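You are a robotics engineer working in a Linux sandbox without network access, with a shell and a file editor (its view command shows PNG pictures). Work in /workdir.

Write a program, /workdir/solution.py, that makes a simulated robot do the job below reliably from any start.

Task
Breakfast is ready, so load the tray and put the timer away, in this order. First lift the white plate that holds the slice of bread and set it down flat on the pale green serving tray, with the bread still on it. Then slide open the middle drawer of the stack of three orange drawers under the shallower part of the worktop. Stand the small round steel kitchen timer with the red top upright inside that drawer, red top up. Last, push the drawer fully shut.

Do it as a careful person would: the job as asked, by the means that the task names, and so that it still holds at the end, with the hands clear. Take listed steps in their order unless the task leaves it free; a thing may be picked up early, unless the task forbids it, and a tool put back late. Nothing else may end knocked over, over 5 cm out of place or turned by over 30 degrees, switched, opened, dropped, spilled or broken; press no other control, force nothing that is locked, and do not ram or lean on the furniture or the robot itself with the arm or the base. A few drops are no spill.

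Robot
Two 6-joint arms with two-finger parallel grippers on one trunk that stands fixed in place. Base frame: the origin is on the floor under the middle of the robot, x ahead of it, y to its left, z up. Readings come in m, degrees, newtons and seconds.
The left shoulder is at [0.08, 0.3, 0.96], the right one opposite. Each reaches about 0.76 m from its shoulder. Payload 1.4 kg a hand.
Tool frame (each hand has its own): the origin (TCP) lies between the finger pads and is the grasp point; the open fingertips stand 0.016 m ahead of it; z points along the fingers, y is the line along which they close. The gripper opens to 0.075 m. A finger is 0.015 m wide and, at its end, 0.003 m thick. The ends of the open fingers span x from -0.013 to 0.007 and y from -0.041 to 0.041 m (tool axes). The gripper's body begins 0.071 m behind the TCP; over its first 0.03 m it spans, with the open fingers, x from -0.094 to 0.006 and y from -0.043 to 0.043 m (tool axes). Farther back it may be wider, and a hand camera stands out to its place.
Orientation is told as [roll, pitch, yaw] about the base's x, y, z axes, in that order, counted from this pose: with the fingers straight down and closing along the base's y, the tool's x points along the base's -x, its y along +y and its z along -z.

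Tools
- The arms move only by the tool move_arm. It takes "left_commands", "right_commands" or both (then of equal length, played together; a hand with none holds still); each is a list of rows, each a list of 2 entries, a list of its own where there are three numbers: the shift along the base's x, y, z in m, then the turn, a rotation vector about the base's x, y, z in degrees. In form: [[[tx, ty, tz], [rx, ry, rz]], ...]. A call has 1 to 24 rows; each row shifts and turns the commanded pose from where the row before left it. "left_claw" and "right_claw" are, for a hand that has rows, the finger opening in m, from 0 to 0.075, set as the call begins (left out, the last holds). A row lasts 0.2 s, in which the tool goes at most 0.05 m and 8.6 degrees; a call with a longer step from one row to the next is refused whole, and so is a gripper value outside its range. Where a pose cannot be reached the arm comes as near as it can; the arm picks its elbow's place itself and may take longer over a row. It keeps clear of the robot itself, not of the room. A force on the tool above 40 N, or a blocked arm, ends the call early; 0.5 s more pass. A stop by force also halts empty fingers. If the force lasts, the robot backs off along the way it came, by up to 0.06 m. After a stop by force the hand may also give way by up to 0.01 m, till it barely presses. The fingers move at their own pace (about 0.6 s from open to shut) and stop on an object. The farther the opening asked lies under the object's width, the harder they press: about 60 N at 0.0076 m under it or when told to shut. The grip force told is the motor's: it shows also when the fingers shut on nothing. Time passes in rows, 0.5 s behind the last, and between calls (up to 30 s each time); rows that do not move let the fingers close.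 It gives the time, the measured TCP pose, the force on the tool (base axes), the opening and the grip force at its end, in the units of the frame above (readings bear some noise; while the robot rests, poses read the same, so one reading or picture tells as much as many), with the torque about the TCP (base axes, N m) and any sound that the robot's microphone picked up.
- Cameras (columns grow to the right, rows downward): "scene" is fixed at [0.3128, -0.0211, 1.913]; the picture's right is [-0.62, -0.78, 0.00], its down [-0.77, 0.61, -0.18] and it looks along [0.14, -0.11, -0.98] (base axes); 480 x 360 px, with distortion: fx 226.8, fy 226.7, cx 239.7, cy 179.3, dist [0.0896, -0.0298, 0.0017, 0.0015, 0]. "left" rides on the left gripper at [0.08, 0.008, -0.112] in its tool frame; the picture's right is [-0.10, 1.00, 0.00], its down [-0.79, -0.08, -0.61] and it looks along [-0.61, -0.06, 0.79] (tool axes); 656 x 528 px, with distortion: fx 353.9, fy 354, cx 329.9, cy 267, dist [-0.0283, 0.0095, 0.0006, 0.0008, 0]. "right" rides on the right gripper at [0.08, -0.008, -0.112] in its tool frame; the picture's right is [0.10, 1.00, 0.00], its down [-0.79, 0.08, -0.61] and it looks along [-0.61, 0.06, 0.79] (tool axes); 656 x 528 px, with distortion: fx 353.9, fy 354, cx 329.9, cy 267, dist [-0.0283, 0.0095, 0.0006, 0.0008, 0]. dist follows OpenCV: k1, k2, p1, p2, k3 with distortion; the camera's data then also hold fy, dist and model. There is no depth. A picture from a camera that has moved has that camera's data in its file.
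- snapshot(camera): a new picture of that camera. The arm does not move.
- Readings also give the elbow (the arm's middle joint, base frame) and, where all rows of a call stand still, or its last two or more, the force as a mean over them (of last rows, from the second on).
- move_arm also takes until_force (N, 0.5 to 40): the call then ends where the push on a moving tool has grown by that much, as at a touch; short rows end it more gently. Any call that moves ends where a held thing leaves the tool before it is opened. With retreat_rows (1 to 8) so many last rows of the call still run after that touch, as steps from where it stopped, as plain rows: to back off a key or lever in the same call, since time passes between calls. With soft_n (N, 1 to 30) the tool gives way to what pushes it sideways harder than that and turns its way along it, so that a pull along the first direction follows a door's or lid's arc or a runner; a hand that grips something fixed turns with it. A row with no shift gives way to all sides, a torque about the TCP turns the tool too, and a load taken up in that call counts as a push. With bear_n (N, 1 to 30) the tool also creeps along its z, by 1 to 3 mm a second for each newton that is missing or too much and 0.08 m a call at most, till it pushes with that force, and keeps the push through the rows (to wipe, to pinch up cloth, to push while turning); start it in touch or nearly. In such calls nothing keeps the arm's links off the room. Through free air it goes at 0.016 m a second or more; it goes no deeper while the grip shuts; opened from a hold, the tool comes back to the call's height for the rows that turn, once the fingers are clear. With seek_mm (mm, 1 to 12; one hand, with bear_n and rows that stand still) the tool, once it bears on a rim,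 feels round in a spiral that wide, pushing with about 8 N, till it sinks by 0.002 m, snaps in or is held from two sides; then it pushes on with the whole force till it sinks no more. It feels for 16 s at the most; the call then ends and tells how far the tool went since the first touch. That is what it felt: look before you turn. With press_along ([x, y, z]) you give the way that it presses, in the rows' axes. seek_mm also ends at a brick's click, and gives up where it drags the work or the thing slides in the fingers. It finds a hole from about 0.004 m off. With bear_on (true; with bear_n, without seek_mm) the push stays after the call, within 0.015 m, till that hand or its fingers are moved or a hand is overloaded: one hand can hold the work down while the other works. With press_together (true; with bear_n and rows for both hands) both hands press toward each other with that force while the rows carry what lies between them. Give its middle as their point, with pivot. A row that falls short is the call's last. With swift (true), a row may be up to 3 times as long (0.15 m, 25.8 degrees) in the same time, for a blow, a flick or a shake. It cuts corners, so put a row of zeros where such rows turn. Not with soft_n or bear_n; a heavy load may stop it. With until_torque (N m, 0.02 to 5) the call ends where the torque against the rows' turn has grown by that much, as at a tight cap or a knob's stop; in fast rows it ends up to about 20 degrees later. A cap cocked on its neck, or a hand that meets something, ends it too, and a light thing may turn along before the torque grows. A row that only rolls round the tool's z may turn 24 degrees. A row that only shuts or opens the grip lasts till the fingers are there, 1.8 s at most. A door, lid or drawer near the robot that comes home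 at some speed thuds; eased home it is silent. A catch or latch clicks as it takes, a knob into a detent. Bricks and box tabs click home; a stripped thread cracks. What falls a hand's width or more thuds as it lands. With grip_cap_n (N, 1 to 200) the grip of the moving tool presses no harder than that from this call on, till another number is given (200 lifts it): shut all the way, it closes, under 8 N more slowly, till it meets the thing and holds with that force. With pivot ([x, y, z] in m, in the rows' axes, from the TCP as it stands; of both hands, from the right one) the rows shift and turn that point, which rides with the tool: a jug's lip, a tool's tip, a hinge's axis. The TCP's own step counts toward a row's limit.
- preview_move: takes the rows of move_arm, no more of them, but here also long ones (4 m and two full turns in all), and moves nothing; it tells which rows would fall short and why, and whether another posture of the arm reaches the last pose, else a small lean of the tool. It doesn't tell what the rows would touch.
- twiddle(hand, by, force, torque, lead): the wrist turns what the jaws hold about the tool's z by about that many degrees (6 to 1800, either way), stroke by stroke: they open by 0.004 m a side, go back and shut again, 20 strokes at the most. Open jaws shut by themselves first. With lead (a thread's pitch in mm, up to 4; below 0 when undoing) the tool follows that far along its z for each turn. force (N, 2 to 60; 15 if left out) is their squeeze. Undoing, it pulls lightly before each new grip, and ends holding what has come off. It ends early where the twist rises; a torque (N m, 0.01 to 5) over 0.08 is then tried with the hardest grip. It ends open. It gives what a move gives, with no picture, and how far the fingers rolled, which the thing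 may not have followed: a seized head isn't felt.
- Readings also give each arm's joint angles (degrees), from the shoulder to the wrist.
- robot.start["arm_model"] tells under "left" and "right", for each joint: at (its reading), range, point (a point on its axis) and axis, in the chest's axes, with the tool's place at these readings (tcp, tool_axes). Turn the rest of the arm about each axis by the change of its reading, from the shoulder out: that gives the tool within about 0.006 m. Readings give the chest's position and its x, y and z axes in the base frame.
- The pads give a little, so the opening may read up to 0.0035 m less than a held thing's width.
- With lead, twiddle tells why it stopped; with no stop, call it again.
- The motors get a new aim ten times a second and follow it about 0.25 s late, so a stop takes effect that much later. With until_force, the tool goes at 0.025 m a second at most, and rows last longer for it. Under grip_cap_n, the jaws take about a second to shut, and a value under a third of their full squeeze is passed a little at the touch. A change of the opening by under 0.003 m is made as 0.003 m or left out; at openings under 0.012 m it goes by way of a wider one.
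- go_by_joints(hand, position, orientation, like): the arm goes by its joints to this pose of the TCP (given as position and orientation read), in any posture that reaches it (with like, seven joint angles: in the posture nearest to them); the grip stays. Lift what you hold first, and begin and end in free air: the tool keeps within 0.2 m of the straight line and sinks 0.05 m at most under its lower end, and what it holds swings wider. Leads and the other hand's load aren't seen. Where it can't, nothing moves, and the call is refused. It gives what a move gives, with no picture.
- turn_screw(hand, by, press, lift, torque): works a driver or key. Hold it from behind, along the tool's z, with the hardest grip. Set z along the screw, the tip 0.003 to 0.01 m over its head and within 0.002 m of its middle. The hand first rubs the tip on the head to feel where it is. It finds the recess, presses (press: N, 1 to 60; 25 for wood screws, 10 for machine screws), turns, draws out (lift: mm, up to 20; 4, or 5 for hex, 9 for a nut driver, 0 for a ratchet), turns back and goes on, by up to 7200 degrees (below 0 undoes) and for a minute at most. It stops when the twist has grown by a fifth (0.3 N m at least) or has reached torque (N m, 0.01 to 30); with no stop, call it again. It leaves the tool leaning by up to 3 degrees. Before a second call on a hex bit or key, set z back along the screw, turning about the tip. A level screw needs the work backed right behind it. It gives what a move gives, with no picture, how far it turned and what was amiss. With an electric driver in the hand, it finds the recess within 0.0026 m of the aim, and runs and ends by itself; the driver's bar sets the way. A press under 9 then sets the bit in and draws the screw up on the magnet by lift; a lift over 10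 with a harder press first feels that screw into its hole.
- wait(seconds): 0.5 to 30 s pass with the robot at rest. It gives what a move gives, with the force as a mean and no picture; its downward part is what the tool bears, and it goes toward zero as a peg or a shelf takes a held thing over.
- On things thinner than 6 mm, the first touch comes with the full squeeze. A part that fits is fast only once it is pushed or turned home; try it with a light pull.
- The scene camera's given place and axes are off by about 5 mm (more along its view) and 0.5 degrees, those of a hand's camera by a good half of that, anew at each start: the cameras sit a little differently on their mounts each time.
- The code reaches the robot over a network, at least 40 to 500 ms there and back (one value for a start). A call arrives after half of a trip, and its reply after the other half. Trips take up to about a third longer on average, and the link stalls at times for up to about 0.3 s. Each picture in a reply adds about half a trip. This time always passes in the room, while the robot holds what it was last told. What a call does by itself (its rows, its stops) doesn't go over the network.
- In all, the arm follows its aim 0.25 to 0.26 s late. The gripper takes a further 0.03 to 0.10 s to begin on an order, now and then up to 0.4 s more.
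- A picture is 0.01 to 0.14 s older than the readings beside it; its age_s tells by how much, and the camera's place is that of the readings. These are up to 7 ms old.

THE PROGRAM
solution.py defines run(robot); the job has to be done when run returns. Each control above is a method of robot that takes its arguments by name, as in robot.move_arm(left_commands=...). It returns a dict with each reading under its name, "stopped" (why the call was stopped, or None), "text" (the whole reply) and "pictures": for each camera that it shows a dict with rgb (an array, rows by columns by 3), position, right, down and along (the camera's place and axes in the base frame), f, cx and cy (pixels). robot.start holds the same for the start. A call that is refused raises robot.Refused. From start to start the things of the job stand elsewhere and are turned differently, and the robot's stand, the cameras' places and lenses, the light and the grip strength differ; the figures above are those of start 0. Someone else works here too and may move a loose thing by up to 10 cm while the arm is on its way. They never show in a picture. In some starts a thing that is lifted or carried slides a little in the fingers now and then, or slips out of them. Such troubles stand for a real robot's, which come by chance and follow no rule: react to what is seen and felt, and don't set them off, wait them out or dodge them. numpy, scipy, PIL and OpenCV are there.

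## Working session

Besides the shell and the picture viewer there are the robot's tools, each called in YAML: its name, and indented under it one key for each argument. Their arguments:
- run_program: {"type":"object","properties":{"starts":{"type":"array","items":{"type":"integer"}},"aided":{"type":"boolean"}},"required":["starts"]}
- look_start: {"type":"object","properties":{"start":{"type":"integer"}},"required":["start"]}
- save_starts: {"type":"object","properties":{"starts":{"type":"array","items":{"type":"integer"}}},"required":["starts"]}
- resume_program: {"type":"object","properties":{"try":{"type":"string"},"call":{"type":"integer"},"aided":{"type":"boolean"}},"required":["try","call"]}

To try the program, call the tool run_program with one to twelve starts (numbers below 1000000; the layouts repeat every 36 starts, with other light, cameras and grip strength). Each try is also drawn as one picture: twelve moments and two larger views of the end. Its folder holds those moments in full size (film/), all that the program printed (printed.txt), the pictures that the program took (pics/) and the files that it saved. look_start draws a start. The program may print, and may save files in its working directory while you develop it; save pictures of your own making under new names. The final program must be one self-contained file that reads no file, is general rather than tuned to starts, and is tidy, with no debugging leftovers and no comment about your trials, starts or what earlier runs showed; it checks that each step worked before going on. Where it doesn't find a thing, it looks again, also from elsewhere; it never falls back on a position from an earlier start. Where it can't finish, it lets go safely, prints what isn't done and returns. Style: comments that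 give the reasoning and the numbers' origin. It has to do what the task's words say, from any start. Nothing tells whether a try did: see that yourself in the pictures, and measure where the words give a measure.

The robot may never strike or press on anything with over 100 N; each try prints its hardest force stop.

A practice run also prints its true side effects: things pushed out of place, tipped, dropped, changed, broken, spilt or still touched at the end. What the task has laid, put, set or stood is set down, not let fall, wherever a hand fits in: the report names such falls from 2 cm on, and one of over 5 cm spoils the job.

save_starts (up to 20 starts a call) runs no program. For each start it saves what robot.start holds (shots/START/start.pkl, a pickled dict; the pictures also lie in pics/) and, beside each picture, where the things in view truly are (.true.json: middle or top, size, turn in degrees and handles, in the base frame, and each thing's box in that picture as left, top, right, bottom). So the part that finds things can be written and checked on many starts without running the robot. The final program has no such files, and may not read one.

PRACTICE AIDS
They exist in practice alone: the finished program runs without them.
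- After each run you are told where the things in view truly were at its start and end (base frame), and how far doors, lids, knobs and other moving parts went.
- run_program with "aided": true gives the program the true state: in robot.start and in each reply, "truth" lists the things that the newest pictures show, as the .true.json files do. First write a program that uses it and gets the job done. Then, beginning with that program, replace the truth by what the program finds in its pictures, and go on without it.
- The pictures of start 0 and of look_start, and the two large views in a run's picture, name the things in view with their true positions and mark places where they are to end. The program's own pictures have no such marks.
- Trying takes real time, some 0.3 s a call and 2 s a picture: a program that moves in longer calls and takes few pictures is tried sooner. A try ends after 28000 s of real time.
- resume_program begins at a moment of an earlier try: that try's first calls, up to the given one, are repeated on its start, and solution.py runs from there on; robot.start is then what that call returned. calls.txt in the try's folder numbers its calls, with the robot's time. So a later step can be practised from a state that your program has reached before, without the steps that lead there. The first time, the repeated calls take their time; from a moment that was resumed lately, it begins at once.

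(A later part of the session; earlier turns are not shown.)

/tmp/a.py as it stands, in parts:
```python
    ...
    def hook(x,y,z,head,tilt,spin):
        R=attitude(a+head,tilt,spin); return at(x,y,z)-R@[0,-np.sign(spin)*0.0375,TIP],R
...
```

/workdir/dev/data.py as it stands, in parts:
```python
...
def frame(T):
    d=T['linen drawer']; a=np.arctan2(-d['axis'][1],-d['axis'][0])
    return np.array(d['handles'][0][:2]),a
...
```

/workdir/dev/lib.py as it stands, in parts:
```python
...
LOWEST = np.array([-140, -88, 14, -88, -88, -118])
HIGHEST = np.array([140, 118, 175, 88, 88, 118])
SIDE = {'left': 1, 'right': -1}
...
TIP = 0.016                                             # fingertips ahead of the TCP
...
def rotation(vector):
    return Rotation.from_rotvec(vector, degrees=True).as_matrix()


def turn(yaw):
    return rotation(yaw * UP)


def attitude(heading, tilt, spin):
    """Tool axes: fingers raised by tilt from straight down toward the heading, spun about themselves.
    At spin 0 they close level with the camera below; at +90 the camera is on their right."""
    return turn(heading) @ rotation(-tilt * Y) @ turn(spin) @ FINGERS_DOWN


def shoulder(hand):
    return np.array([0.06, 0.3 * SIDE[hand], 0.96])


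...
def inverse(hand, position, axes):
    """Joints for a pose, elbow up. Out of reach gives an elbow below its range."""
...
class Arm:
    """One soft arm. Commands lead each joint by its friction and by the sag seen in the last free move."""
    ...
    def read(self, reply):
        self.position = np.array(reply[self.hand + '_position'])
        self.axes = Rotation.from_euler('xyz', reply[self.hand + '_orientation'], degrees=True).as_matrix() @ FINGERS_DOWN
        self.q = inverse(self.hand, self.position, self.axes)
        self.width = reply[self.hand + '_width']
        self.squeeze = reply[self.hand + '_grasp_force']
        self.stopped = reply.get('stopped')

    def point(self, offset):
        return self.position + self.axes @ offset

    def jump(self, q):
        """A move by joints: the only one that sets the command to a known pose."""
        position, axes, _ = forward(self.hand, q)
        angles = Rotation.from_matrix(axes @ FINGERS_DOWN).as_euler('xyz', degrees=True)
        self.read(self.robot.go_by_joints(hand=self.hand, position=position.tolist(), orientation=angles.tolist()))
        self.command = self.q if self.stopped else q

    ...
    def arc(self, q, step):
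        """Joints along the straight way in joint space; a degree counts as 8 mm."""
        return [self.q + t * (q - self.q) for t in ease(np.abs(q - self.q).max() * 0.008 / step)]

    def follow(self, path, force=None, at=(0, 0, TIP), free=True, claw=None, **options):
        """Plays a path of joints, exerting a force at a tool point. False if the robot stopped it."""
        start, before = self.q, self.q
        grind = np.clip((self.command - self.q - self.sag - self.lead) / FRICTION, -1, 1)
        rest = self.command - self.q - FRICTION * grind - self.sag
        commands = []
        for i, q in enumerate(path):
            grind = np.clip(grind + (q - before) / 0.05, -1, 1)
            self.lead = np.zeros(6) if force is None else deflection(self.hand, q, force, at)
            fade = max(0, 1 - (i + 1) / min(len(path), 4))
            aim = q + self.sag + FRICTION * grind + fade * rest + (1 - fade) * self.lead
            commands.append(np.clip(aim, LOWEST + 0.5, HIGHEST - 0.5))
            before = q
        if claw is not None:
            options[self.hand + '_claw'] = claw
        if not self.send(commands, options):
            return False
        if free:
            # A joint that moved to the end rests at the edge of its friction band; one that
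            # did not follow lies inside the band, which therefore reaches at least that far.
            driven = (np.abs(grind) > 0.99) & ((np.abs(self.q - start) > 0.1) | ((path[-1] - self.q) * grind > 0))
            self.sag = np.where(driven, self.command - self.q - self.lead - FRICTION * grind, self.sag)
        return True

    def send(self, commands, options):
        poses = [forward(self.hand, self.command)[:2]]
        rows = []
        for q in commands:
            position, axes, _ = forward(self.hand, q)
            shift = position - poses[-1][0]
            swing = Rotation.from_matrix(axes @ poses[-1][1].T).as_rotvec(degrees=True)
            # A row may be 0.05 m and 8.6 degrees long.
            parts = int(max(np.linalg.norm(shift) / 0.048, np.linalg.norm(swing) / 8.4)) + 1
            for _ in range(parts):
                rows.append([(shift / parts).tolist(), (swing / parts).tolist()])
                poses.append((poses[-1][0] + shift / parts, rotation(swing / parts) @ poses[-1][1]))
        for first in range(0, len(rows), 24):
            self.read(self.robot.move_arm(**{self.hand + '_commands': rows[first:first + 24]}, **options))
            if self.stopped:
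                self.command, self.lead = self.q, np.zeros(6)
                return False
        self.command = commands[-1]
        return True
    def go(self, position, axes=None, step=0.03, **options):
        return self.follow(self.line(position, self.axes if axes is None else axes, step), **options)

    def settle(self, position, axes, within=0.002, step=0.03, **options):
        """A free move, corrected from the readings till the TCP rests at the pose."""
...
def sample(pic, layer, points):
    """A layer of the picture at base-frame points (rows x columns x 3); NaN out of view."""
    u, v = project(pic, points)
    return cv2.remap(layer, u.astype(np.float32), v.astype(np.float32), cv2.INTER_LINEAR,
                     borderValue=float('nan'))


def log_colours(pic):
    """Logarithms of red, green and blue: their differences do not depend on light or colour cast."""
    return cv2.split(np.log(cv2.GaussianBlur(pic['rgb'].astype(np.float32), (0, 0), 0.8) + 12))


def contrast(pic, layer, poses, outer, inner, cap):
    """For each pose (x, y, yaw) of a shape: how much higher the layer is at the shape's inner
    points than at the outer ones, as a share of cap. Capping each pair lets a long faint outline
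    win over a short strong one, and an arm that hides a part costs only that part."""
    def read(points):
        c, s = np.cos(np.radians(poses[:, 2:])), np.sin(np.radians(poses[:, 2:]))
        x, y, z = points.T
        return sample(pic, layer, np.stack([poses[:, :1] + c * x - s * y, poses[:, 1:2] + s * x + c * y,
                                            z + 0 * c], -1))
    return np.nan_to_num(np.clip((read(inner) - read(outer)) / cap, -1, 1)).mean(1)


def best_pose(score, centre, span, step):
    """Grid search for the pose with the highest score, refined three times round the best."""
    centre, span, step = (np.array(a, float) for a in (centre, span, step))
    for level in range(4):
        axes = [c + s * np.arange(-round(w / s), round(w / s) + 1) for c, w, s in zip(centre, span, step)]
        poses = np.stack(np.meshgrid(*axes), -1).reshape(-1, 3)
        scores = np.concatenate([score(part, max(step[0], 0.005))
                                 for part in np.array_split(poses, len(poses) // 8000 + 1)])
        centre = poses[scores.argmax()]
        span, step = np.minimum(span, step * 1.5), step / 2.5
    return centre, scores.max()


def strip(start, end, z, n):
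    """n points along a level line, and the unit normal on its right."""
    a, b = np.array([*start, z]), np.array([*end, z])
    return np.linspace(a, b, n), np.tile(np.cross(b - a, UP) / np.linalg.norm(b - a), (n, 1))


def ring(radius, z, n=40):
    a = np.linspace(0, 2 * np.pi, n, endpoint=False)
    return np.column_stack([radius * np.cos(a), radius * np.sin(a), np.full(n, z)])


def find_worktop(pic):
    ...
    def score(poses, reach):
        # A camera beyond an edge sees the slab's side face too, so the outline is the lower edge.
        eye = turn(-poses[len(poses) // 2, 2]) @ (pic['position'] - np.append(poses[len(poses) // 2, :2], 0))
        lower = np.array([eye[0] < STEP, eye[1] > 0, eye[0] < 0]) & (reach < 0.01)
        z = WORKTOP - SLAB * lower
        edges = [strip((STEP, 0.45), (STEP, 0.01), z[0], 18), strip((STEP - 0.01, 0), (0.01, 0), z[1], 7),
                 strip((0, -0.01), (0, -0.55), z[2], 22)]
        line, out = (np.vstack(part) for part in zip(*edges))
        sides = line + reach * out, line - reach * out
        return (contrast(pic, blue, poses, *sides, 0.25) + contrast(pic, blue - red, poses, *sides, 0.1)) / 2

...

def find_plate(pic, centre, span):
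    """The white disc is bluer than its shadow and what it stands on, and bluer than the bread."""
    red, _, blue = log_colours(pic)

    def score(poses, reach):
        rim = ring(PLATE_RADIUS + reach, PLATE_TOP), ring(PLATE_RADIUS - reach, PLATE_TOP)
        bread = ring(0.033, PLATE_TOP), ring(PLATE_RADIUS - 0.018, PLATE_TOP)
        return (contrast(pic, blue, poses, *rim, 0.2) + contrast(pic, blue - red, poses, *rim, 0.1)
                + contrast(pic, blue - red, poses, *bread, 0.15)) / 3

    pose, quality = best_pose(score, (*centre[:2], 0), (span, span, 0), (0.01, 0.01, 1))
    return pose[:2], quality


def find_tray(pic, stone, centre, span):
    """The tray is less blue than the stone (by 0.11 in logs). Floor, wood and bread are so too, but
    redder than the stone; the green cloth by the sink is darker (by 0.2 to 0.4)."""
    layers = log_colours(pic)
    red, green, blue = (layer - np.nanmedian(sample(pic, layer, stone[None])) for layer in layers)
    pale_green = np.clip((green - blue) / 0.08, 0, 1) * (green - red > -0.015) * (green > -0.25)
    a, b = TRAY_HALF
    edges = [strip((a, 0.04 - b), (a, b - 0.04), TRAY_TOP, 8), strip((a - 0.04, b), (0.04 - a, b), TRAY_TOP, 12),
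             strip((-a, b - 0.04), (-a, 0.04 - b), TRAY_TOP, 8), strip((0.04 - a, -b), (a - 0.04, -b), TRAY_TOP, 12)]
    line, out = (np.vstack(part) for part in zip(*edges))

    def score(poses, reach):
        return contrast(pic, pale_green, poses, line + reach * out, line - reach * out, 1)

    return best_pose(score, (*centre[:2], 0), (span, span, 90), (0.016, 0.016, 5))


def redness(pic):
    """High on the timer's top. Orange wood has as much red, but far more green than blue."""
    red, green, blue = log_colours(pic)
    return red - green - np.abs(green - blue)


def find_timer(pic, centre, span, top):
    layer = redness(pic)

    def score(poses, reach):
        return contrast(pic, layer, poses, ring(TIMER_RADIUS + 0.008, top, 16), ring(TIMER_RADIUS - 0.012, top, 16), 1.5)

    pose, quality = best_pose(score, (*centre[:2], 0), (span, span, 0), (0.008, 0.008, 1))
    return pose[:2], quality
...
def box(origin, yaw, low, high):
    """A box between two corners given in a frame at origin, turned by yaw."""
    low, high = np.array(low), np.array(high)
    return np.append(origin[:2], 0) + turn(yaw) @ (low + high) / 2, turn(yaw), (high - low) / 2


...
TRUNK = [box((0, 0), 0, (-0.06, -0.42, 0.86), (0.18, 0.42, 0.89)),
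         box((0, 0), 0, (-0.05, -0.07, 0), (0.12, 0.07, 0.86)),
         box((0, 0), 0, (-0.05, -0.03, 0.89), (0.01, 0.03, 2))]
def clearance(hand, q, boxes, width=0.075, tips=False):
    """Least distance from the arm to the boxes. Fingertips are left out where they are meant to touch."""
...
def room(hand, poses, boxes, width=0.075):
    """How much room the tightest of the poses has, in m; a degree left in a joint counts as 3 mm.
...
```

```bash
cd /workdir/dev; cat > p0_head.py <<'E'
"""Set the plate on the tray, open the middle drawer, stand the timer in it and shut it again.

The scene camera gives the places to about 1 cm. The hand cameras refine the plate and the timer
relative to the fingers, and the drawer is found by touch.
"""
import itertools

import cv2
import numpy as np
from scipy.spatial.transform import Rotation

X, Y, UP = np.eye(3)

# The furniture, measured in the pictures and by touch. The kitchen frame lies on the floor under
# the outer corner of the worktop's step, with x into the cabinets and y to the left.
WORKTOP, SLAB = 0.914, 0.038            # height and thickness of the stone
STEP = 0.152                            # the shallower part's edge
FRONT, MIDDLE = 0.174, 0.249            # face and middle of the drawer stack
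PANEL, PANEL_TOP = 0.021, 0.680         # the middle drawer's front: thickness and top edge
GAP = 0.022                             # the slit above it, its only handle
DRAWER_FLOOR = 0.452                    # with the towel that lies in it

# The things, measured in the pictures.
PLATE_RADIUS, PLATE_TOP = 0.1, 0.934
RIM_SLOPE, PLATE_WEIGHT = 21, 4.3       # degrees; N, from the arm's sag under it
TRAY_HALF, TRAY_TOP, TRAY_FLOOR = (0.2, 0.154), 0.933, 0.917
TIMER_RADIUS, TIMER_HEIGHT = 0.031, 0.064
CAP_RADIUS, CAP_HEIGHT = 0.0303, 0.058  # the red top: radius, and its middle above the foot
TIMER_WEIGHT = 1.0


class Unfinished(Exception):
    """A step cannot be completed."""


E
python3 - <<'E'
s=open('p2_see.py').read()
a=s.index('def contrast'); b=s.index('def strip')
s=s[:a]+'''def placed(poses, points):
    """A shape's points at each of the poses (x, y, yaw)."""
    c, s = np.cos(np.radians(poses[:, 2:])), np.sin(np.radians(poses[:, 2:]))
    x, y, z = points.T
    return np.stack([poses[:, :1] + c * x - s * y, poses[:, 1:2] + s * x + c * y, z + 0 * c], -1)


def contrast(pic, layer, outer, inner, cap):
    """How much higher the layer is at the inner points than at the outer ones, as a share of cap.
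    Capping each pair lets a long faint outline win over a short strong one, and an arm that hides
    a part costs only that part."""
    return np.nan_to_num(np.clip((sample(pic, layer, inner) - sample(pic, layer, outer)) / cap, -1, 1))


def fit(score, centre, span, step):
    """The pose with the highest score, and that score: a grid first, then ever closer trials round
    the best 25. The score is told how far from an outline to sample, which shrinks with them."""
    step = np.array(step, float)
    axes = [c + s * np.arange(-round(w / s), round(w / s) + 1) if s else [c] for c, w, s in zip(centre, span, step)]
    poses = np.stack(np.meshgrid(*axes), -1).reshape(-1, len(step))
    random = np.random.default_rng(0)
    for scale in (1, 0.7, 0.5, 0.35, 0.25, 0.15, 0.1):
        reach = step[0] * max(scale, 0.35)
        scores = np.concatenate([score(part, reach) for part in np.array_split(poses, len(poses) // 4000 + 1)])
        best = poses[np.argsort(-scores)[:25]]
        trials = np.repeat(best, 40, 0)
        poses = np.vstack([best, trials + 0.4 * scale * step * random.normal(size=trials.shape)])
    return best[0], scores.max()


'''+s[b:]
s=s.replace('''        eye = turn(-poses[len(poses) // 2, 2]) @ (pic['position'] - np.append(poses[len(poses) // 2, :2], 0))
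        lower = np.array([eye[0] < STEP, eye[1] > 0, eye[0] < 0]) & (reach < 0.01)''','''        eye = turn(-poses[0, 2]) @ (pic['position'] - np.append(poses[0, :2], 0))
        lower = np.array([eye[0] < STEP, eye[1] > 0, eye[0] < 0]) & (reach < 0.012)''')
s=s.replace('''        sides = line + reach * out, line - reach * out
        return (contrast(pic, blue, poses, *sides, 0.25) + contrast(pic, blue - red, poses, *sides, 0.1)) / 2''','''        sides = placed(poses, line + reach * out), placed(poses, line - reach * out)
        return (contrast(pic, blue, *sides, 0.25) + contrast(pic, blue - red, *sides, 0.1)).mean(1) / 2''')
a=s.index('def find_plate'); b=s.index('def find_tray')
s=s[:a]+'''def find_plate(pic, centre, span, top=PLATE_TOP):
    """The white disc is bluer than its shadow and what it stands on, and bluer than the bread."""
    red, _, blue = log_colours(pic)

    def score(poses, reach):
        rim = [placed(poses, ring(PLATE_RADIUS + side * max(reach, 0.005), top)) for side in (1, -1)]
        bread = [placed(poses, ring(radius, top)) for radius in (0.033, PLATE_RADIUS - 0.018)]
        return (contrast(pic, blue, *rim, 0.2) + contrast(pic, blue - red, *rim, 0.1)
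                + contrast(pic, blue - red, *bread, 0.15)).mean(1) / 3

    pose, quality = fit(score, (*centre[:2], 0), (span, span, 0), (0.01, 0.01, 0))
    return pose[:2], quality


def find_rim(pic, centre, span):
    """The plate's rim in a hand camera's slanting view: its centre and upward normal. The normal
    shows how the hand is truly turned. Near by the rim is lighter than the shadow under it, far
    off darker than the stone, and bluer all round."""
    red, _, blue = log_colours(pic)

    def score(poses, reach):
        def circle(radius):
            flat = ring(radius, 0, 48)
            return poses[:, None, :3] + flat + (poses[:, 3:] @ flat[:, :2].T)[..., None] * UP
        rim = circle(PLATE_RADIUS + reach), circle(PLATE_RADIUS - reach)
        return (contrast(pic, blue - red, *rim, 0.05) + np.abs(contrast(pic, blue, *rim, 0.08))).mean(1) / 2

    pose, quality = fit(score, (*centre, 0, 0), (span, span, span, 0.08, 0.08), (0.009, 0.009, 0.004, 0.04, 0.04))
    normal = np.append(-pose[3:], 1)
    return pose[:3], normal / np.linalg.norm(normal), quality


'''+s[b:]
s=s.replace("return contrast(pic, pale_green, poses, line + reach * out, line - reach * out, 1)","return contrast(pic, pale_green, placed(poses, line + reach * out), placed(poses, line - reach * out), 1).mean(1)")
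s=s.replace("best_pose(","fit(")
a=s.index('def find_timer')
s=s[:a]+'''def find_timer(pic, centre, span, foot):
    """The red disc of a timer that stands upright at the height foot."""
    layer = redness(pic)

    def score(poses, _):
        sides = [placed(poses, ring(TIMER_RADIUS + d, foot + CAP_HEIGHT, 16)) for d in (0.01, -0.012)]
        return contrast(pic, layer, *sides, 1.5).mean(1)

    pose, quality = fit(score, (*centre[:2], 0), (span, span, 0), (0.008, 0.008, 0))
    return pose[:2], quality


def find_cap(pic, expected, span):
    """The middle of the timer's red top in a hand camera, or None if it is not within span of where
    it is expected. The two upright planes that graze it give its bearing and, as its radius is
    known, its distance."""
    eye = np.array(pic['position'])
    lens = np.array([[pic['f'], 0, pic['cx']], [0, pic.get('fy', pic['f']), pic['cy']], [0, 0, 1]])
    heading = bearing(expected - eye)
    count, labels, stats, _ = cv2.connectedComponentsWithStats((redness(pic) > 0.6).astype(np.uint8))
    for label in 1 + np.argsort(-stats[1:count, cv2.CC_STAT_AREA])[:3]:
        pixels = np.argwhere(labels == label)[:, ::-1].astype(float)
        if len(pixels) < 300:
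            break
        flat = cv2.undistortPoints(pixels[:, None], lens, np.array(pic.get('dist', np.zeros(5))))[:, 0]
        rays = np.c_[flat, np.ones(len(flat))] @ np.array([pic['right'], pic['down'], pic['along']]) @ turn(heading)
        angles = np.arctan2(rays[:, 1], rays[:, 0])
        left, right = np.percentile(angles, (99.9, 0.1))
        slope = np.mean(rays[:, 2] / np.hypot(rays[:, 0], rays[:, 1]))
        level = turn(heading + np.degrees(left + right) / 2) @ X
        cap = eye + CAP_RADIUS / np.sin((left - right) / 2) * (level + slope * UP)
        if np.linalg.norm(cap - expected) < span:
            return cap
    return None


'''
open('p2_see.py','w').write(s)

s=open('p1_arm.py').read()
s=s.replace('''def attitude(''','''def bearing(vector):
    return np.degrees(np.arctan2(vector[1], vector[0]))


def attitude(''')
s=s.replace('''                break
        return True

''','''                break
        return True

    def feel(self, direction, reach, **options):
        """Advances in steps of 3 mm till the tool stops following, then eases off. True at a touch.
        The joints' friction swamps the force readings, but the position readings are steady."""
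        start, axes = self.position, self.axes
        for travel in np.arange(0.003, reach, 0.003):
            before = self.position
            if not self.go(start + travel * direction, axes, free=False, **options):
                return True
            if travel - (self.position - start) @ direction > 0.004 and (self.position - before) @ direction < 0.0012:
                return True
        return False

    def grip(self, width, **options):
        """Moves the fingers with the arm's command unchanged."""
        self.send([self.command] * 3, {self.hand + '_claw': width, **options})

''')
open('p1_arm.py','w').write(s)
E
cat > p4_job.py <<'E'
# ---------------------------------------------------------------- the job

OPEN = 0.075
RIM_OPENING = 0.03      # lets the upper finger pass over the rim while the lower one skims the stone
RIM_DEPTH = 0.025       # a grip this deep holds the plate level and stays clear of the bread
HOOK_TILT = 62          # the steepest finger that reaches the back of the slit
TIMER_GRIP = 0.022      # above the foot: on the steel body, below the dial, the tips off the ground


def parked(hand, yaw=80):
    """Folded, high and turned outward, the arm hides nothing of the worktop."""
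    return np.array([yaw * SIDE[hand], -25, 125, 45, 0, 0.0])


class Job:
    def __init__(self, robot):
        self.robot = robot
        self.arms = {hand: Arm(robot, hand) for hand in SIDE}
        self.corner = self.heading = None       # the kitchen frame
        self.timer = self.tray = None
        self.opening = 0.0                      # how far the drawer is out

    # ------------------------------------------------------------ places and ways

    def at(self, x, y, z):
        """Kitchen frame to base frame."""
        return self.corner + turn(self.heading) @ (x, y, z)

    def local(self, point):
        return turn(-self.heading) @ (point - self.corner)

    def furniture(self):
        parts = [((0, -2, WORKTOP - SLAB), (1, 0, WORKTOP)), ((0.02, -2, 0), (1, -0.01, WORKTOP)),
                 ((STEP, 0, WORKTOP - SLAB), (1, 2, WORKTOP)), ((FRONT, 0, 0), (1, 2, WORKTOP)),
                 ((0.45, -2, 0), (1, 2, 2))]    # kettle, tap and wall cabinets
        return TRUNK + [box(self.corner, self.heading, *part) for part in parts]

    def drawer(self):
        """Front and sides of the drawer as far as it is out."""
        face = FRONT - self.opening
        parts = [((face, MIDDLE - 0.21, 0.39), (face + PANEL, MIDDLE + 0.21, PANEL_TOP))]
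        parts += [((face, y - 0.01, 0.43), (FRONT, y + 0.01, 0.66)) for y in (MIDDLE - 0.19, MIDDLE + 0.19)]
        return [box(self.corner, self.heading, *part) for part in parts]

    def things(self):
        a, b = TRAY_HALF
        boxes = [box(self.tray[:2], self.tray[2], (-a, -b, WORKTOP), (a, b, TRAY_TOP))]
        if self.timer is not None:
            boxes.append(box(self.timer, self.heading, (-0.03, -0.03, WORKTOP), (0.03, 0.03, WORKTOP + TIMER_HEIGHT)))
        return boxes

    def travel(self, arm, goal, claw=None):
        """Moves the empty hand to a set of joint angles, by way of another one if that is safer."""
        boxes = self.furniture() + self.drawer() + self.things()

        def tightest(a, b):
            return min(clearance(arm.hand, q, boxes, tips=True) for q in np.linspace(a, b, 14))

        needed = min(0.05, tightest(arm.q, arm.q), tightest(goal, goal)) - 0.005
        random = np.random.default_rng(0)
        detours = np.clip((arm.q + goal) / 2 + random.normal(size=(300, 6)) * (30, 35, 30, 30, 15, 15),
                          LOWEST + 10, HIGHEST - 10)
        for via in [goal, *sorted(detours, key=lambda q: np.linalg.norm(q - arm.q) + np.linalg.norm(q - goal))]:
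            if tightest(arm.q, via) >= needed and tightest(via, goal) >= needed:
                break
        else:
            raise Unfinished('no free way for the %s arm' % arm.hand)
        log('travel', arm.hand, goal.round(), 'direct' if via is goal else via.round())  #D
        for q in ([] if via is goal else [via]) + [goal]:
            if not arm.follow(arm.arc(q, 0.045), claw=claw):
                raise Unfinished('the %s arm met something on its way' % arm.hand)

    def park(self, arm):
        if np.abs(arm.q - parked(arm.hand)).max() > 5:
            self.travel(arm, parked(arm.hand))

    # ------------------------------------------------------------ looking

    def look(self, camera):
        return self.robot.snapshot(camera=camera)['pictures'][camera]

    def views(self):
        """The scene camera twice, then each hand's camera across the worktop from high up."""
        yield self.look('scene')
        yield self.look('scene')
        for arm in self.arms.values():
            for yaw in (30, 0, -30):
                arm.jump(parked(arm.hand, yaw) + (0, 20, -30, 25, 0, 0))
                yield self.look(arm.hand)
            arm.jump(parked(arm.hand))

    def locate(self, name, finder, enough):
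        """Looks till the finder's outline is at least that complete."""
        for pic in self.views():
            found, quality = finder(pic)
            log('locate', name, found, round(quality, 2))  #D
            if quality >= enough:
                for arm in self.arms.values():
                    if np.abs(arm.q - parked(arm.hand)).max() > 5:
                        arm.jump(parked(arm.hand))
                return found
        raise Unfinished('the %s was not found' % name)

    def see_tray(self, pic):
        stone = np.array([self.at(x, y, WORKTOP) for x in np.linspace(0.17, 0.45, 8) for y in np.linspace(-0.25, 0.25, 8)])
        pose, quality = find_tray(pic, stone, self.at(0.22, -0.45, 0), 0.3)
        pose[2] = self.heading + (pose[2] - self.heading + 90) % 180 - 90
        return pose, quality

    def see_plate(self, pic):
        return find_plate(pic, self.at(0.22, -0.25, 0), 0.5)

    def see_timer(self, pic):
        return find_timer(pic, self.at(0.2, -0.1, 0), 0.5, WORKTOP)

    def survey(self):
        # Straight up is free wherever the hands start; from there they pass over all that is near.
        for arm in self.arms.values():
            arm.go(arm.position + 0.16 * UP, attitude(0, 25, 0))
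            arm.jump(parked(arm.hand))
        pose = self.locate('worktop', find_worktop, 0.6)
        self.corner, self.heading = np.append(pose[:2], 0), pose[2]

    # ------------------------------------------------------------ the plate

    def load_tray(self):
        for _ in range(5):
            plate = self.locate('plate', self.see_plate, 0.55)
            self.tray = self.locate('tray', self.see_tray, 0.35)
            self.timer = self.locate('timer', self.see_timer, 0.4)
            # Flat on the tray's floor, the plate's rim stays within the tray's rim.
            offset = turn(-self.tray[2])[:2, :2] @ (plate - self.tray[:2])
            log('plate in tray', offset)  #D
            if np.all(np.abs(offset) < np.array(TRAY_HALF) - PLATE_RADIUS):
                return
            arm, heading, spin = self.plan_plate(plate)
            grasp = self.take_plate(arm, plate, heading, spin)
            if grasp is not None:
                self.deliver_plate(arm, heading, spin, *grasp)
            self.back_off(arm)
        raise Unfinished('the plate did not get onto the tray')

    @staticmethod
    def rim_pose(centre, heading, spin, radius=PLATE_RADIUS - RIM_DEPTH, height=-0.0155):
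        """The pose that has the lower fingertip at that radius and that height from the rim's top."""
        axes = attitude(heading, 90 - RIM_SLOPE - 2, spin)
        tip = np.array([0, np.sign(spin) * (RIM_OPENING / 2 + 0.003), TIP])
        return centre - radius * turn(heading) @ X + height * UP - axes @ tip, axes

    def tray_spot(self):
        """A little beyond the tray's middle, so that the low gripper body comes down inside its rim."""
        return np.append(self.tray[:2], PLATE_TOP) + 0.035 * turn(self.tray[2]) @ X

    def plan_plate(self, plate):
        centre = np.append(plate, PLATE_TOP)
        boxes = TRUNK + self.things()

        def worth(choice):
            hand, heading, spin = choice
            low = [self.rim_pose(centre, heading, spin, radius) for radius in (0.075, 0.12)]
            carried = [self.rim_pose(centre + t * (self.tray_spot() - centre) + 0.06 * UP,
                                     heading + t * (self.tray[2] - heading), spin) for t in (0, 0.3, 1)]
            return (min(room(hand, low, boxes, RIM_OPENING), room(hand, carried, TRUNK + self.things()[1:], 0))
                    - 0.0002 * abs(heading - self.tray[2]))

        hand, heading, spin = best = max(itertools.product(SIDE, self.heading + np.arange(-90, 61, 5), (90, -90)), key=worth)
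        log('plan plate', best, worth(best))  #D
        if worth(best) < -0.02:
            raise Unfinished("the plate's rim is out of reach")
        return self.arms[hand], heading, spin

    def take_plate(self, arm, plate, heading, spin):
        """Pinches the rim. Gives the hand's turn error and the scene camera's place error, or None."""
        seen = np.append(plate, PLATE_TOP)
        self.travel(arm, inverse(arm.hand, *self.rim_pose(seen, heading, spin, 0.17, 0.12)), claw=RIM_OPENING)
        arm.go(*self.rim_pose(seen, heading, spin, 0.14, 0.075))
        # Someone may have moved the timer into the hand's way meanwhile.
        timer, quality = self.see_timer(self.look('scene'))
        if quality > 0.4 and np.linalg.norm(timer - self.timer) > 0.015:
            return None
        centre, twist = seen, np.eye(3)
        for radius, height, span in ((0.135, 0.04, 0.028), (0.122, 0.005, 0.012)):
            position, axes = self.rim_pose(centre, heading, spin, radius, height)
            arm.go(position, twist @ axes)
            found, normal, quality = find_rim(self.look(arm.hand), arm.position + twist @ (centre - arm.position), span)
            log('rim', found, normal, round(quality, 2), true='side plate')  #D
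            if quality < 0.45:
                return None
            # The plate lies level, so a tilt in the picture is the error of the hand's reading.
            twist = rotation(np.degrees(np.cross(UP, normal)))
            centre = arm.position + twist.T @ (found - arm.position)
            log('   centre', centre)  #D
        position, axes = self.rim_pose(centre, heading, spin, 0.118)
        arm.settle(position, twist @ axes, step=0.01)
        position, axes = self.rim_pose(centre, heading, spin)
        arm.go(position, twist @ axes, step=0.01, free=False)
        log('in', (arm.position - position) * 1000, true='side plate')  #D
        arm.grip(0.0)
        log('grip', arm.width, arm.position, true='side plate')  #D
        # The rim reads 4 mm thick well inside the pads, and about 1 mm when only its edge is caught.
        if not 0.0028 < arm.width < 0.01:
            arm.grip(RIM_OPENING)
            return None
        return axes.T @ twist @ axes, centre - seen

    def deliver_plate(self, arm, heading, spin, twist, error):
        reach = PLATE_RADIUS - RIM_DEPTH + TIP * np.cos(np.radians(RIM_SLOPE))

        def pose(centre, heading, lift, dip=0):
            """The pose that holds the plate that far above the worktop, its far side dipped."""
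            axes = attitude(heading, 90 - RIM_SLOPE - dip, spin) @ twist
            return centre - reach * turn(heading) @ X + (lift - 0.004) * UP, axes

        unloaded = arm.sag
        start = arm.position + reach * turn(heading) @ X
        start[2] = PLATE_TOP + error[2]
        load = dict(force=PLATE_WEIGHT * UP, at=attitude(0, 90 - RIM_SLOPE, spin).T @ (reach * X), step=0.012)
        # 35 mm up clears the tray's 19 mm rim, and is as little as a slip could let it fall.
        held = arm.settle(*pose(start, heading, 0.035), within=0.005, **load)
        log('lifted', arm.width, arm.position, arm.sag, true='side plate')  #D
        if held:
            tray, quality = self.see_tray(self.look('scene'))
            self.tray = tray if quality > 0.35 else self.tray
            spot = self.tray_spot() + error
            held = arm.settle(*pose(spot, self.tray[2], 0.035), within=0.005, **load)
            log('over', arm.width, arm.position, tray, round(quality, 2), true='side plate')  #D
        if held:
            floor = TRAY_FLOOR - WORKTOP
            held = arm.go(*pose(spot, self.tray[2], floor + 0.004, 1.5), free=False, **load)
            log('low', arm.width, arm.position, true='side plate')  #D
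        # Without the lead for its weight the arm hands the plate over to the tray.
        arm.sag = unloaded
        if held:
            arm.go(*pose(spot, self.tray[2], floor - 0.002, 1.5), step=0.002, free=False)
            log('down', arm.width, arm.position, true='side plate')  #D
            arm.grip(0.014)
            log('open', arm.width, arm.position, true='side plate')  #D

    def back_off(self, arm):
        """Draws the fingers back along themselves, lifts the hand and parks it."""
        arm.go(arm.position - 0.04 * arm.axes[:, 2], step=0.012, free=False)
        arm.go(arm.position + max(0, WORKTOP + 0.14 - arm.position[2]) * UP)
        self.park(arm)

    # ------------------------------------------------------------ the drawer

    def hook_pose(self, x, z, tilt, hook=None):
        """The pose that has the open hand's upper fingertip at kitchen x and z."""
        _, y, spin = hook or self.hook
        axes = attitude(self.heading, tilt, spin)
        return self.at(x, y, z) - axes @ (0, -np.sign(spin) * OPEN / 2, TIP), axes

    def fingertip(self, arm):
        """Kitchen place of that fingertip."""
        return self.local(arm.point((0, -np.sign(self.hook[2]) * OPEN / 2, TIP)))

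    def plan_drawer(self):
        """Chooses the hand and the place on the front, then how far it can pull and with what tilt."""
        boxes = self.furniture()

        def worth(hook):
            poses = [self.hook_pose(FRONT - out, z, tilt, hook)
                     for out, z, tilt in ((0.04, 0.69, HOOK_TILT), (0.02, 0.66, HOOK_TILT), (0.12, 0.66, 28))]
            return room(hook[0], poses, boxes) - 0.02 * abs(hook[1] - MIDDLE) - 0.001 * (hook[2] == 90)

        self.hook = max(itertools.product(SIDE, MIDDLE + np.arange(-0.12, 0.13, 0.04), (90, -90)), key=worth)
        log('plan drawer', self.hook, worth(self.hook))  #D
        if worth(self.hook) > 0:
            for out, tilt in itertools.product((0.37, 0.35, 0.33, 0.31, 0.29), (20, 10, 0, -10)):
                if room(self.hook[0], [self.hook_pose(FRONT + PANEL - out - shy, z, tilt)
                                       for shy, z in ((0, 0.655), (0, 0.74))], boxes) > 0.025:
                    self.pull, self.pull_tilt = out, tilt
                    log('pull', out, tilt)  #D
                    return
        raise Unfinished('the drawer is out of reach')

    def touch_front(self, arm, expected):
        """Feels for the drawer's face 2 cm under its top edge; gives its kitchen x."""
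        arm.settle(*self.hook_pose(expected - 0.025, PANEL_TOP - 0.022, HOOK_TILT))
        if not arm.feel(turn(self.heading) @ X, 0.06):
            raise Unfinished("the drawer's front is not where it was seen")
        x = self.fingertip(arm)[0]
        log('front', self.fingertip(arm), robot_force(arm))  #D
        arm.go(*self.hook_pose(x - 0.015, PANEL_TOP - 0.022, HOOK_TILT), free=False)
        return x

    def open_drawer(self):
        self.plan_drawer()
        arm = self.arms[self.hook[0]]
        self.travel(arm, inverse(arm.hand, *self.hook_pose(FRONT - 0.07, PANEL_TOP, HOOK_TILT)), claw=OPEN)
        self.face = self.touch_front(arm, FRONT)
        # The readings are some millimetres off, so the slit is also tried higher and lower.
        for rise in (0, 0.007, -0.007, 0, 0.014, -0.014):
            if self.pry(arm, PANEL_TOP + rise) and self.draw_out(arm):
                return
        raise Unfinished('the finger got no hold on the drawer')

    def pry(self, arm, top):
        """Slides a finger into the slit and steepens it. Its back bears on the drawer above and
        keeps that shut, while its tip drags the front out and drops in behind it."""
        arm.go(*self.hook_pose(self.face - 0.03, top + GAP / 2 + 0.004, HOOK_TILT))
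        arm.settle(*self.hook_pose(self.face - 0.008, top + GAP / 2 + 0.002, HOOK_TILT), step=0.01)
        arm.feel(turn(self.heading) @ (0.96, 0, -0.28), 0.042)
        x, _, z = self.fingertip(arm)
        log('slit', self.fingertip(arm), x - self.face, robot_force(arm), true='drawers')  #D
        if x - self.face < 0.6 * PANEL:
            arm.go(*self.hook_pose(self.face - 0.02, z + 0.004, HOOK_TILT), free=False)
            return False
        press = dict(force=-3 * UP, at=(0, -np.sign(self.hook[2]) * OPEN / 2, TIP), free=False, step=0.006)
        for tilt, back in ((HOOK_TILT, 0.001), (54, 0.001), (45, 0.002)):
            arm.go(*self.hook_pose(x - back, z - 0.002, tilt), **press)
            log('lever', tilt, self.fingertip(arm), robot_force(arm), true='drawers')  #D
            if tilt == HOOK_TILT:
                self.top = self.fingertip(arm)[2]
        arm.go(*self.hook_pose(x - 0.012, self.top - 0.006, 52), **press)
        log('ease', self.fingertip(arm), robot_force(arm), true='drawers')  #D
        arm.go(*self.hook_pose(x - 0.06, self.top - 0.01, 48), **{**press, 'force': -2 * UP})
        log('first pull', self.fingertip(arm), self.top, robot_force(arm), true='drawers')  #D
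        return True

    def slide(self, arm, stations, step):
        """Moves the hooked finger through (kitchen x, tilt) stations, 2 cm below the front's top."""
        return all(arm.go(*self.hook_pose(x, self.top - 0.022, tilt), step=step, free=False) for x, tilt in stations)

    def draw_out(self, arm):
        back = self.face + PANEL
        self.slide(arm, ((back - 0.12, 28), (back - self.pull, self.pull_tilt)), 0.015)
        log('pulled', self.fingertip(arm), robot_force(arm), true='drawers')  #D
        # Centred on the front and shut lightly, the fingers tell whether it came along, and how far.
        arm.go(arm.position + (OPEN - PANEL) / 2 * turn(self.heading) @ X, free=False)
        arm.grip(0.012)
        thickness, squeeze = arm.width, arm.squeeze
        self.opening = self.face + PANEL / 2 - self.local(arm.position)[0]
        log('squeeze', thickness, squeeze, self.opening, true='drawers')  #D
        arm.grip(OPEN)
        arm.go(arm.position + 0.07 * UP, free=False)
        self.park(arm)
        return thickness > 0.016

    def shut_drawer(self):
        arm = self.arms[self.hook[0]]
        # Far out there is no room between the front and the robot, so the open hand first takes
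        # the front between its fingers from above and pushes with the outer one.
        x = self.face - self.opening + (PANEL + OPEN) / 2
        self.travel(arm, inverse(arm.hand, *self.hook_pose(x, self.top + 0.07, self.pull_tilt)), claw=OPEN)
        arm.settle(*self.hook_pose(x, self.top + 0.02, self.pull_tilt))
        self.slide(arm, ((x, self.pull_tilt), (self.face - 0.16 + OPEN, 10)), 0.01)
        log('half shut', self.fingertip(arm), true='drawers')  #D
        self.opening = 0.16
        arm.go(arm.position - 0.015 * turn(self.heading) @ X, free=False)
        arm.go(arm.position + 0.06 * UP)
        arm.go(*self.hook_pose(self.face - 0.21, self.top + 0.05, 35))
        arm.go(*self.hook_pose(self.face - 0.21, self.top - 0.022, 35))
        # Slowly, so that the timer stays put and the drawer comes home without a thud.
        self.slide(arm, ((self.face - 0.1, 55), (self.face - 0.025, HOOK_TILT)), 0.008)
        self.opening = 0.0
        for _ in range(3):
            if self.touch_front(arm, self.face) > self.face - 0.002:
                break
        else:
            raise Unfinished('the drawer does not shut')
        log('shut', true='drawers')  #D
        arm.go(*self.hook_pose(self.face - 0.07, PANEL_TOP, HOOK_TILT))
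        self.park(arm)

    # ------------------------------------------------------------ the timer

    def plan_timer(self):
        """Chooses hand, tilt and headings. The timer stays upright only if it is set down with the
        tilt it was taken with; past 50 degrees the hand's camera would reach the drawer's floor."""
        boxes = self.furniture() + self.drawer()
        grasp = np.append(self.timer, WORKTOP + TIMER_GRIP)
        plans = []
        for hand, tilt in itertools.product(SIDE, range(26, 51, 4)):
            radial = bearing(grasp - shoulder(hand))
            take = max((room(hand, [(grasp, attitude(radial + aside, tilt, 0))], TRUNK + self.things()[:1])
                        - 0.0002 * abs(aside), radial + aside) for aside in range(-45, 46, 15))
            if take[0] > 0:
                put = max((room(hand, [(self.at(x, MIDDLE + y, z), attitude(self.heading + aside, tilt, 0))
                                       for z in (0.474, 0.55, 0.63, 0.75, 0.95)], boxes)
                           - 0.0001 * abs(aside) - 0.05 * abs(y), x, MIDDLE + y, self.heading + aside)
                          for x, y, aside in itertools.product((0.07, 0.04, 0.01), (-0.05, 0, 0.05), (-20, 0, 20, 40, 60)))
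                plans.append((min(take[0], put[0]) - 0.0005 * tilt, hand, tilt, take[1], *put[1:]))
        log('plan timer', max(plans, default=None))  #D
        if not plans or max(plans)[0] < -0.025:
            raise Unfinished('no hand reaches both the timer and the drawer')
        return max(plans)[1:]

    def take_timer(self, arm, axes):
        """Steers the open hand round the timer by its camera (6 mm to spare a side) and grips."""
        grasp = np.append(self.timer, WORKTOP + TIMER_GRIP)
        above = (CAP_HEIGHT - TIMER_GRIP) * UP
        self.travel(arm, inverse(arm.hand, grasp - 0.1 * axes[:, 2] + 0.05 * UP, axes), claw=OPEN)
        for back, span in ((0.1, 0.04), (0.07, 0.015), (0.04, 0.012)):
            arm.settle(grasp - back * axes[:, 2], axes, step=0.015)
            cap = find_cap(self.look(arm.hand), grasp + above, span)
            log('cap', cap, true='kitchen timer')  #D
            if cap is None:
                return False
            grasp = cap - above
        arm.go(grasp, axes, step=0.01, free=False)
        log('round', (arm.position - grasp) * 1000, true='kitchen timer')  #D
        arm.grip(0.0)
        log('grip', arm.width, arm.position, true='kitchen timer')  #D
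        if abs(arm.width - 2 * TIMER_RADIUS) < 0.006:
            return True
        arm.grip(OPEN)
        return False

    def stow_timer(self):
        for _ in range(5):
            self.timer = self.locate('timer', self.see_timer, 0.4)
            hand, tilt, heading, x, y, inward = self.plan_timer()
            arm = self.arms[hand]
            if self.take_timer(arm, attitude(heading, tilt, 0)):
                axes = attitude(inward, tilt, 0)
                unloaded = arm.sag
                load = dict(force=TIMER_WEIGHT * UP, at=(0, 0, 0), step=0.02)
                height = WORKTOP + TIMER_GRIP + 0.03
                way = [(np.append(arm.position[:2], height), attitude(heading, tilt, 0)), (self.at(x, y, height), axes),
                       (self.at(x, y, DRAWER_FLOOR + TIMER_GRIP + 0.03), axes)]
                held = True
                for pose in way:
                    held = held and arm.settle(*pose, within=0.006, **load)
                    log('carry', held, arm.width, arm.position, arm.sag, true='kitchen timer')  #D
                if held:
                    self.timer = None
                    touched = arm.feel(-UP, 0.07, **load)
                    log('floor', touched, arm.position, true='kitchen timer')  #D
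                    stand = arm.position
                    arm.go(stand - 0.002 * UP, axes, free=False)
                    arm.grip(OPEN)
                    log('let go', arm.position, true='kitchen timer')  #D
                    arm.go(stand - 0.02 * axes[:, 2] + 0.07 * UP, axes, step=0.012, free=False)
                    cap = find_cap(self.look(arm.hand), stand + (CAP_HEIGHT - TIMER_GRIP) * UP, 0.02)
                    log('cap', cap, true='kitchen timer')  #D
                    arm.go(self.at(x, y, 0.8), axes)
                    self.park(arm)
                    log('in drawer', find_timer(self.look('scene'), stand, 0.1, DRAWER_FLOOR))  #D
                    return
            self.back_off(arm)
        raise Unfinished('the timer did not get into the drawer')


def run(robot):
    robot = spy(robot)  #D
    job = Job(robot)
    job.survey()
    job.load_tray()
    job.open_drawer()
    job.stow_timer()
    job.shut_drawer()
E
cat > dbg.py <<'E'


# ======== dev only
import pickle
class Spy:
    def __init__(s,r): s.r=r; s.start=r.start; s.Refused=r.Refused; s.last=r.start; s.n=0; s.truth={}; s.take(r.start); s.pics=[]
    def take(s,x):
        for t in x.get('truth') or []: s.truth[t['name']+('T' if 'top' in t else '')]=t
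    def __getattr__(s,k):
        f=getattr(s.r,k)
        def g(**a):
            x=f(**a); s.n+=1; s.take(x)
            if 't' in x: s.last=x
            if k=='snapshot':
                p=dict(x['pictures'][a['camera']]); p.pop('rgb'); s.pics.append((s.n,a['camera'],p,{k:v for k,v in s.last.items() if k not in('pictures','text','truth','arm_model')},dict(s.truth))); pickle.dump(s.pics,open('pics.pkl','wb'))
            if x.get('stopped'): print('  [%d] STOP'%s.n,x['stopped'][:110])
            for l in x['text'].split('\n'):
                if 'sound' in l or 'short' in l or 'thud' in l or 'heard' in l: print('  [%d] TXT'%s.n,l[:150])
            return x
        return g
np.set_printoptions(precision=4,suppress=True,linewidth=200,legacy='1.25')
SPY=None
def spy(r):
    global SPY; SPY=Spy(r); return SPY
def robot_force(arm): return SPY.last[arm.hand+'_wrist_force']
def log(*a,true=None):
    T=SPY.truth if SPY else {}; x=''
    if true=='drawers' and T: x=[T.get(n,{}).get('now') for n in('linen drawer','cutlery drawer')]
    elif true in T: x='| %s tilt %s'%(T[true]['centre'],T[true]['tilt'])
    print('[%d]'%(SPY.n if SPY else 0),*[round(v,4) if isinstance(v,float) else v for v in a],x)
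E
cat > build.sh <<'E'
cd /workdir/dev
cat p0_head.py p1_arm.py p2_see.py p3_plan.py p4_job.py dbg.py > lib.py
if [ "$1" = final ]; then cat p0_head.py p1_arm.py p2_see.py p3_plan.py p4_job.py | grep -v '#D$' > ../solution.py; else cp lib.py ../solution.py; echo 'import atexit; atexit.register(lambda: print("-"*1500))' >> ../solution.py; fi
python3 -m py_compile ../solution.py
E
bash build.sh
```

```text
(no output)
```

run_program:
  starts: [0]
  aided: true

```text
start 0: the program crashed; ended at 406 s after 226 calls; force stops 0; side effects: timer is still touched; timer/top is still touched; timer doesn't lie flat; picture: runs/023_start0/film.png
truly, at the start (base frame, m): side plate middle [0.7, -0.21, 0.924], turned -90.0 degrees; serving tray top [0.69, -0.5, 0.917], turned 6.0 degrees; linen drawer middle [0.863, 0.192, 0.535], slid to 0.0 (shut 0.0, open 0.4); kitchen timer middle [0.545, -0.11, 0.931], turned -90.0 degrees; dial middle [0.545, -0.11, 0.962], turned to 0.0 degrees (shut 0.0, open 355.0); slice of bread middle [0.699, -0.21, 0.927]; utensil drawer middle [0.707, -0.333, 0.767], slid to 0.0 (shut 0.0, open 0.4); disposal switch middle [0.68, 0.483, 0.77], turned to -7.0 degrees (shut -7.0, open 7.0); serving tray middle [0.69, -0.5, 0.923], turned 5.0 degrees
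truly, at the end (base frame, m): side plate middle [0.701, -0.509, 0.927], turned -115.0 degrees; serving tray top [0.691, -0.504, 0.917], turned 7.0 degrees; linen drawer middle [0.539, 0.192, 0.535], slid to 0.3234 (shut 0.0, open 0.4); kitchen timer middle [0.575, 0.259, 0.995], turned -10.0 degrees; inside of the linen drawer top [0.587, 0.192, 0.449], turned -90.0 degrees; dial middle [0.58, 0.259, 1.025], turned to 0.4 degrees (shut 0.0, open 355.0); disposal switch middle [0.68, 0.483, 0.77], turned to -7.0 degrees (shut -7.0, open 7.0); cutlery drawer middle [0.866, 0.192, 0.767], slid to -0.0 (shut 0.0, open 0.4); drying mat middle [0.962, 0.407, 0.916], its own corners [[0.758, 0.578, 0.918], [0.752, 0.267, 0.919], [1.148, 0.25, 0.918], [1.154, 0.561, 0.917]], 100% lying open
truly, parts that move: linen drawer slides from 0 (shut) to 400 (open) mm: 0 at the start, 0 to 323.4 on the way, 323.4 at the end; dial turns from 0 (shut) to 355 (open) degrees: 0 at the start, 0 to 0.4 on the way, 0.4 at the end; utensil drawer slides from 0 (shut) to 400 (open) mm: 0 at the start, 0 to 0 on the way, 0 at the end; disposal switch turns from -7 (shut) to 7 (open) degrees: -7 at the start, -7 to -7 on the way, -7 at the end; kettle switch turns from 0 (shut) to 14 (open) degrees: 0 at the start, 0 to 0 on the way, 0 at the end; tea drawer slides from 0 (shut) to 400 (open) mm: 0 at the start, 0 to 0 on the way, 0 at the end; cutlery drawer slides from 0 (shut) to 400 (open) mm: 0 at the start, 0 to 0 on the way, -0 at the end
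] tilt 13
  [224] STOP stopped in row 6 (left hand): the arm was blocked; the commanded pose is now the measured one
[224] travel left [ 80. -25. 125.  45.   0.   0.] direct 
  [225] TXT left hand out of reach, approached as far as the arm can: row 1 (row 1: joint 4 at its end (1 is at the shoulder); short by 0.033 m and 7.0 degrees)
  [226] TXT left hand out of reach, approached as far as the arm can: row 1 (row 1: joint 4 at its end (1 is at the shoulder); short by 0.008 m and 2.0 degrees)
Traceback (most recent call last):
  File "solution.py", line 912, in run
    job.stow_timer()
    ~~~~~~~~~~~~~~^^
  File "solution.py", line 903, in stow_timer
    raise Unfinished('the timer did not get into the drawer')
<run_path>.Unfinished: the timer did not get into the drawer
------------------------------------------------------------------------------------------------------------------------------------------------------------------------------------------------------------------------------------------------------------------------------------------------------------------------------------------------------------------------------------------------------------------------------------------------------------------------------------------------------------------------------------------------------------------------------------------------------------------------------------------------------------------------------------------------------------------------------------------------------------------------------------------------------------------------------------------------------------------------------------------------------------------------------------------------------------------------------------------------------------------------------------------------------------------------------------------------------------------------------------------------------------------------------------------------------------------------------------------------------------------------------------------------------------------------------------------------------------------------------------------------------------------------------------------------------------------------------------------------------------------------------------------------------------
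```

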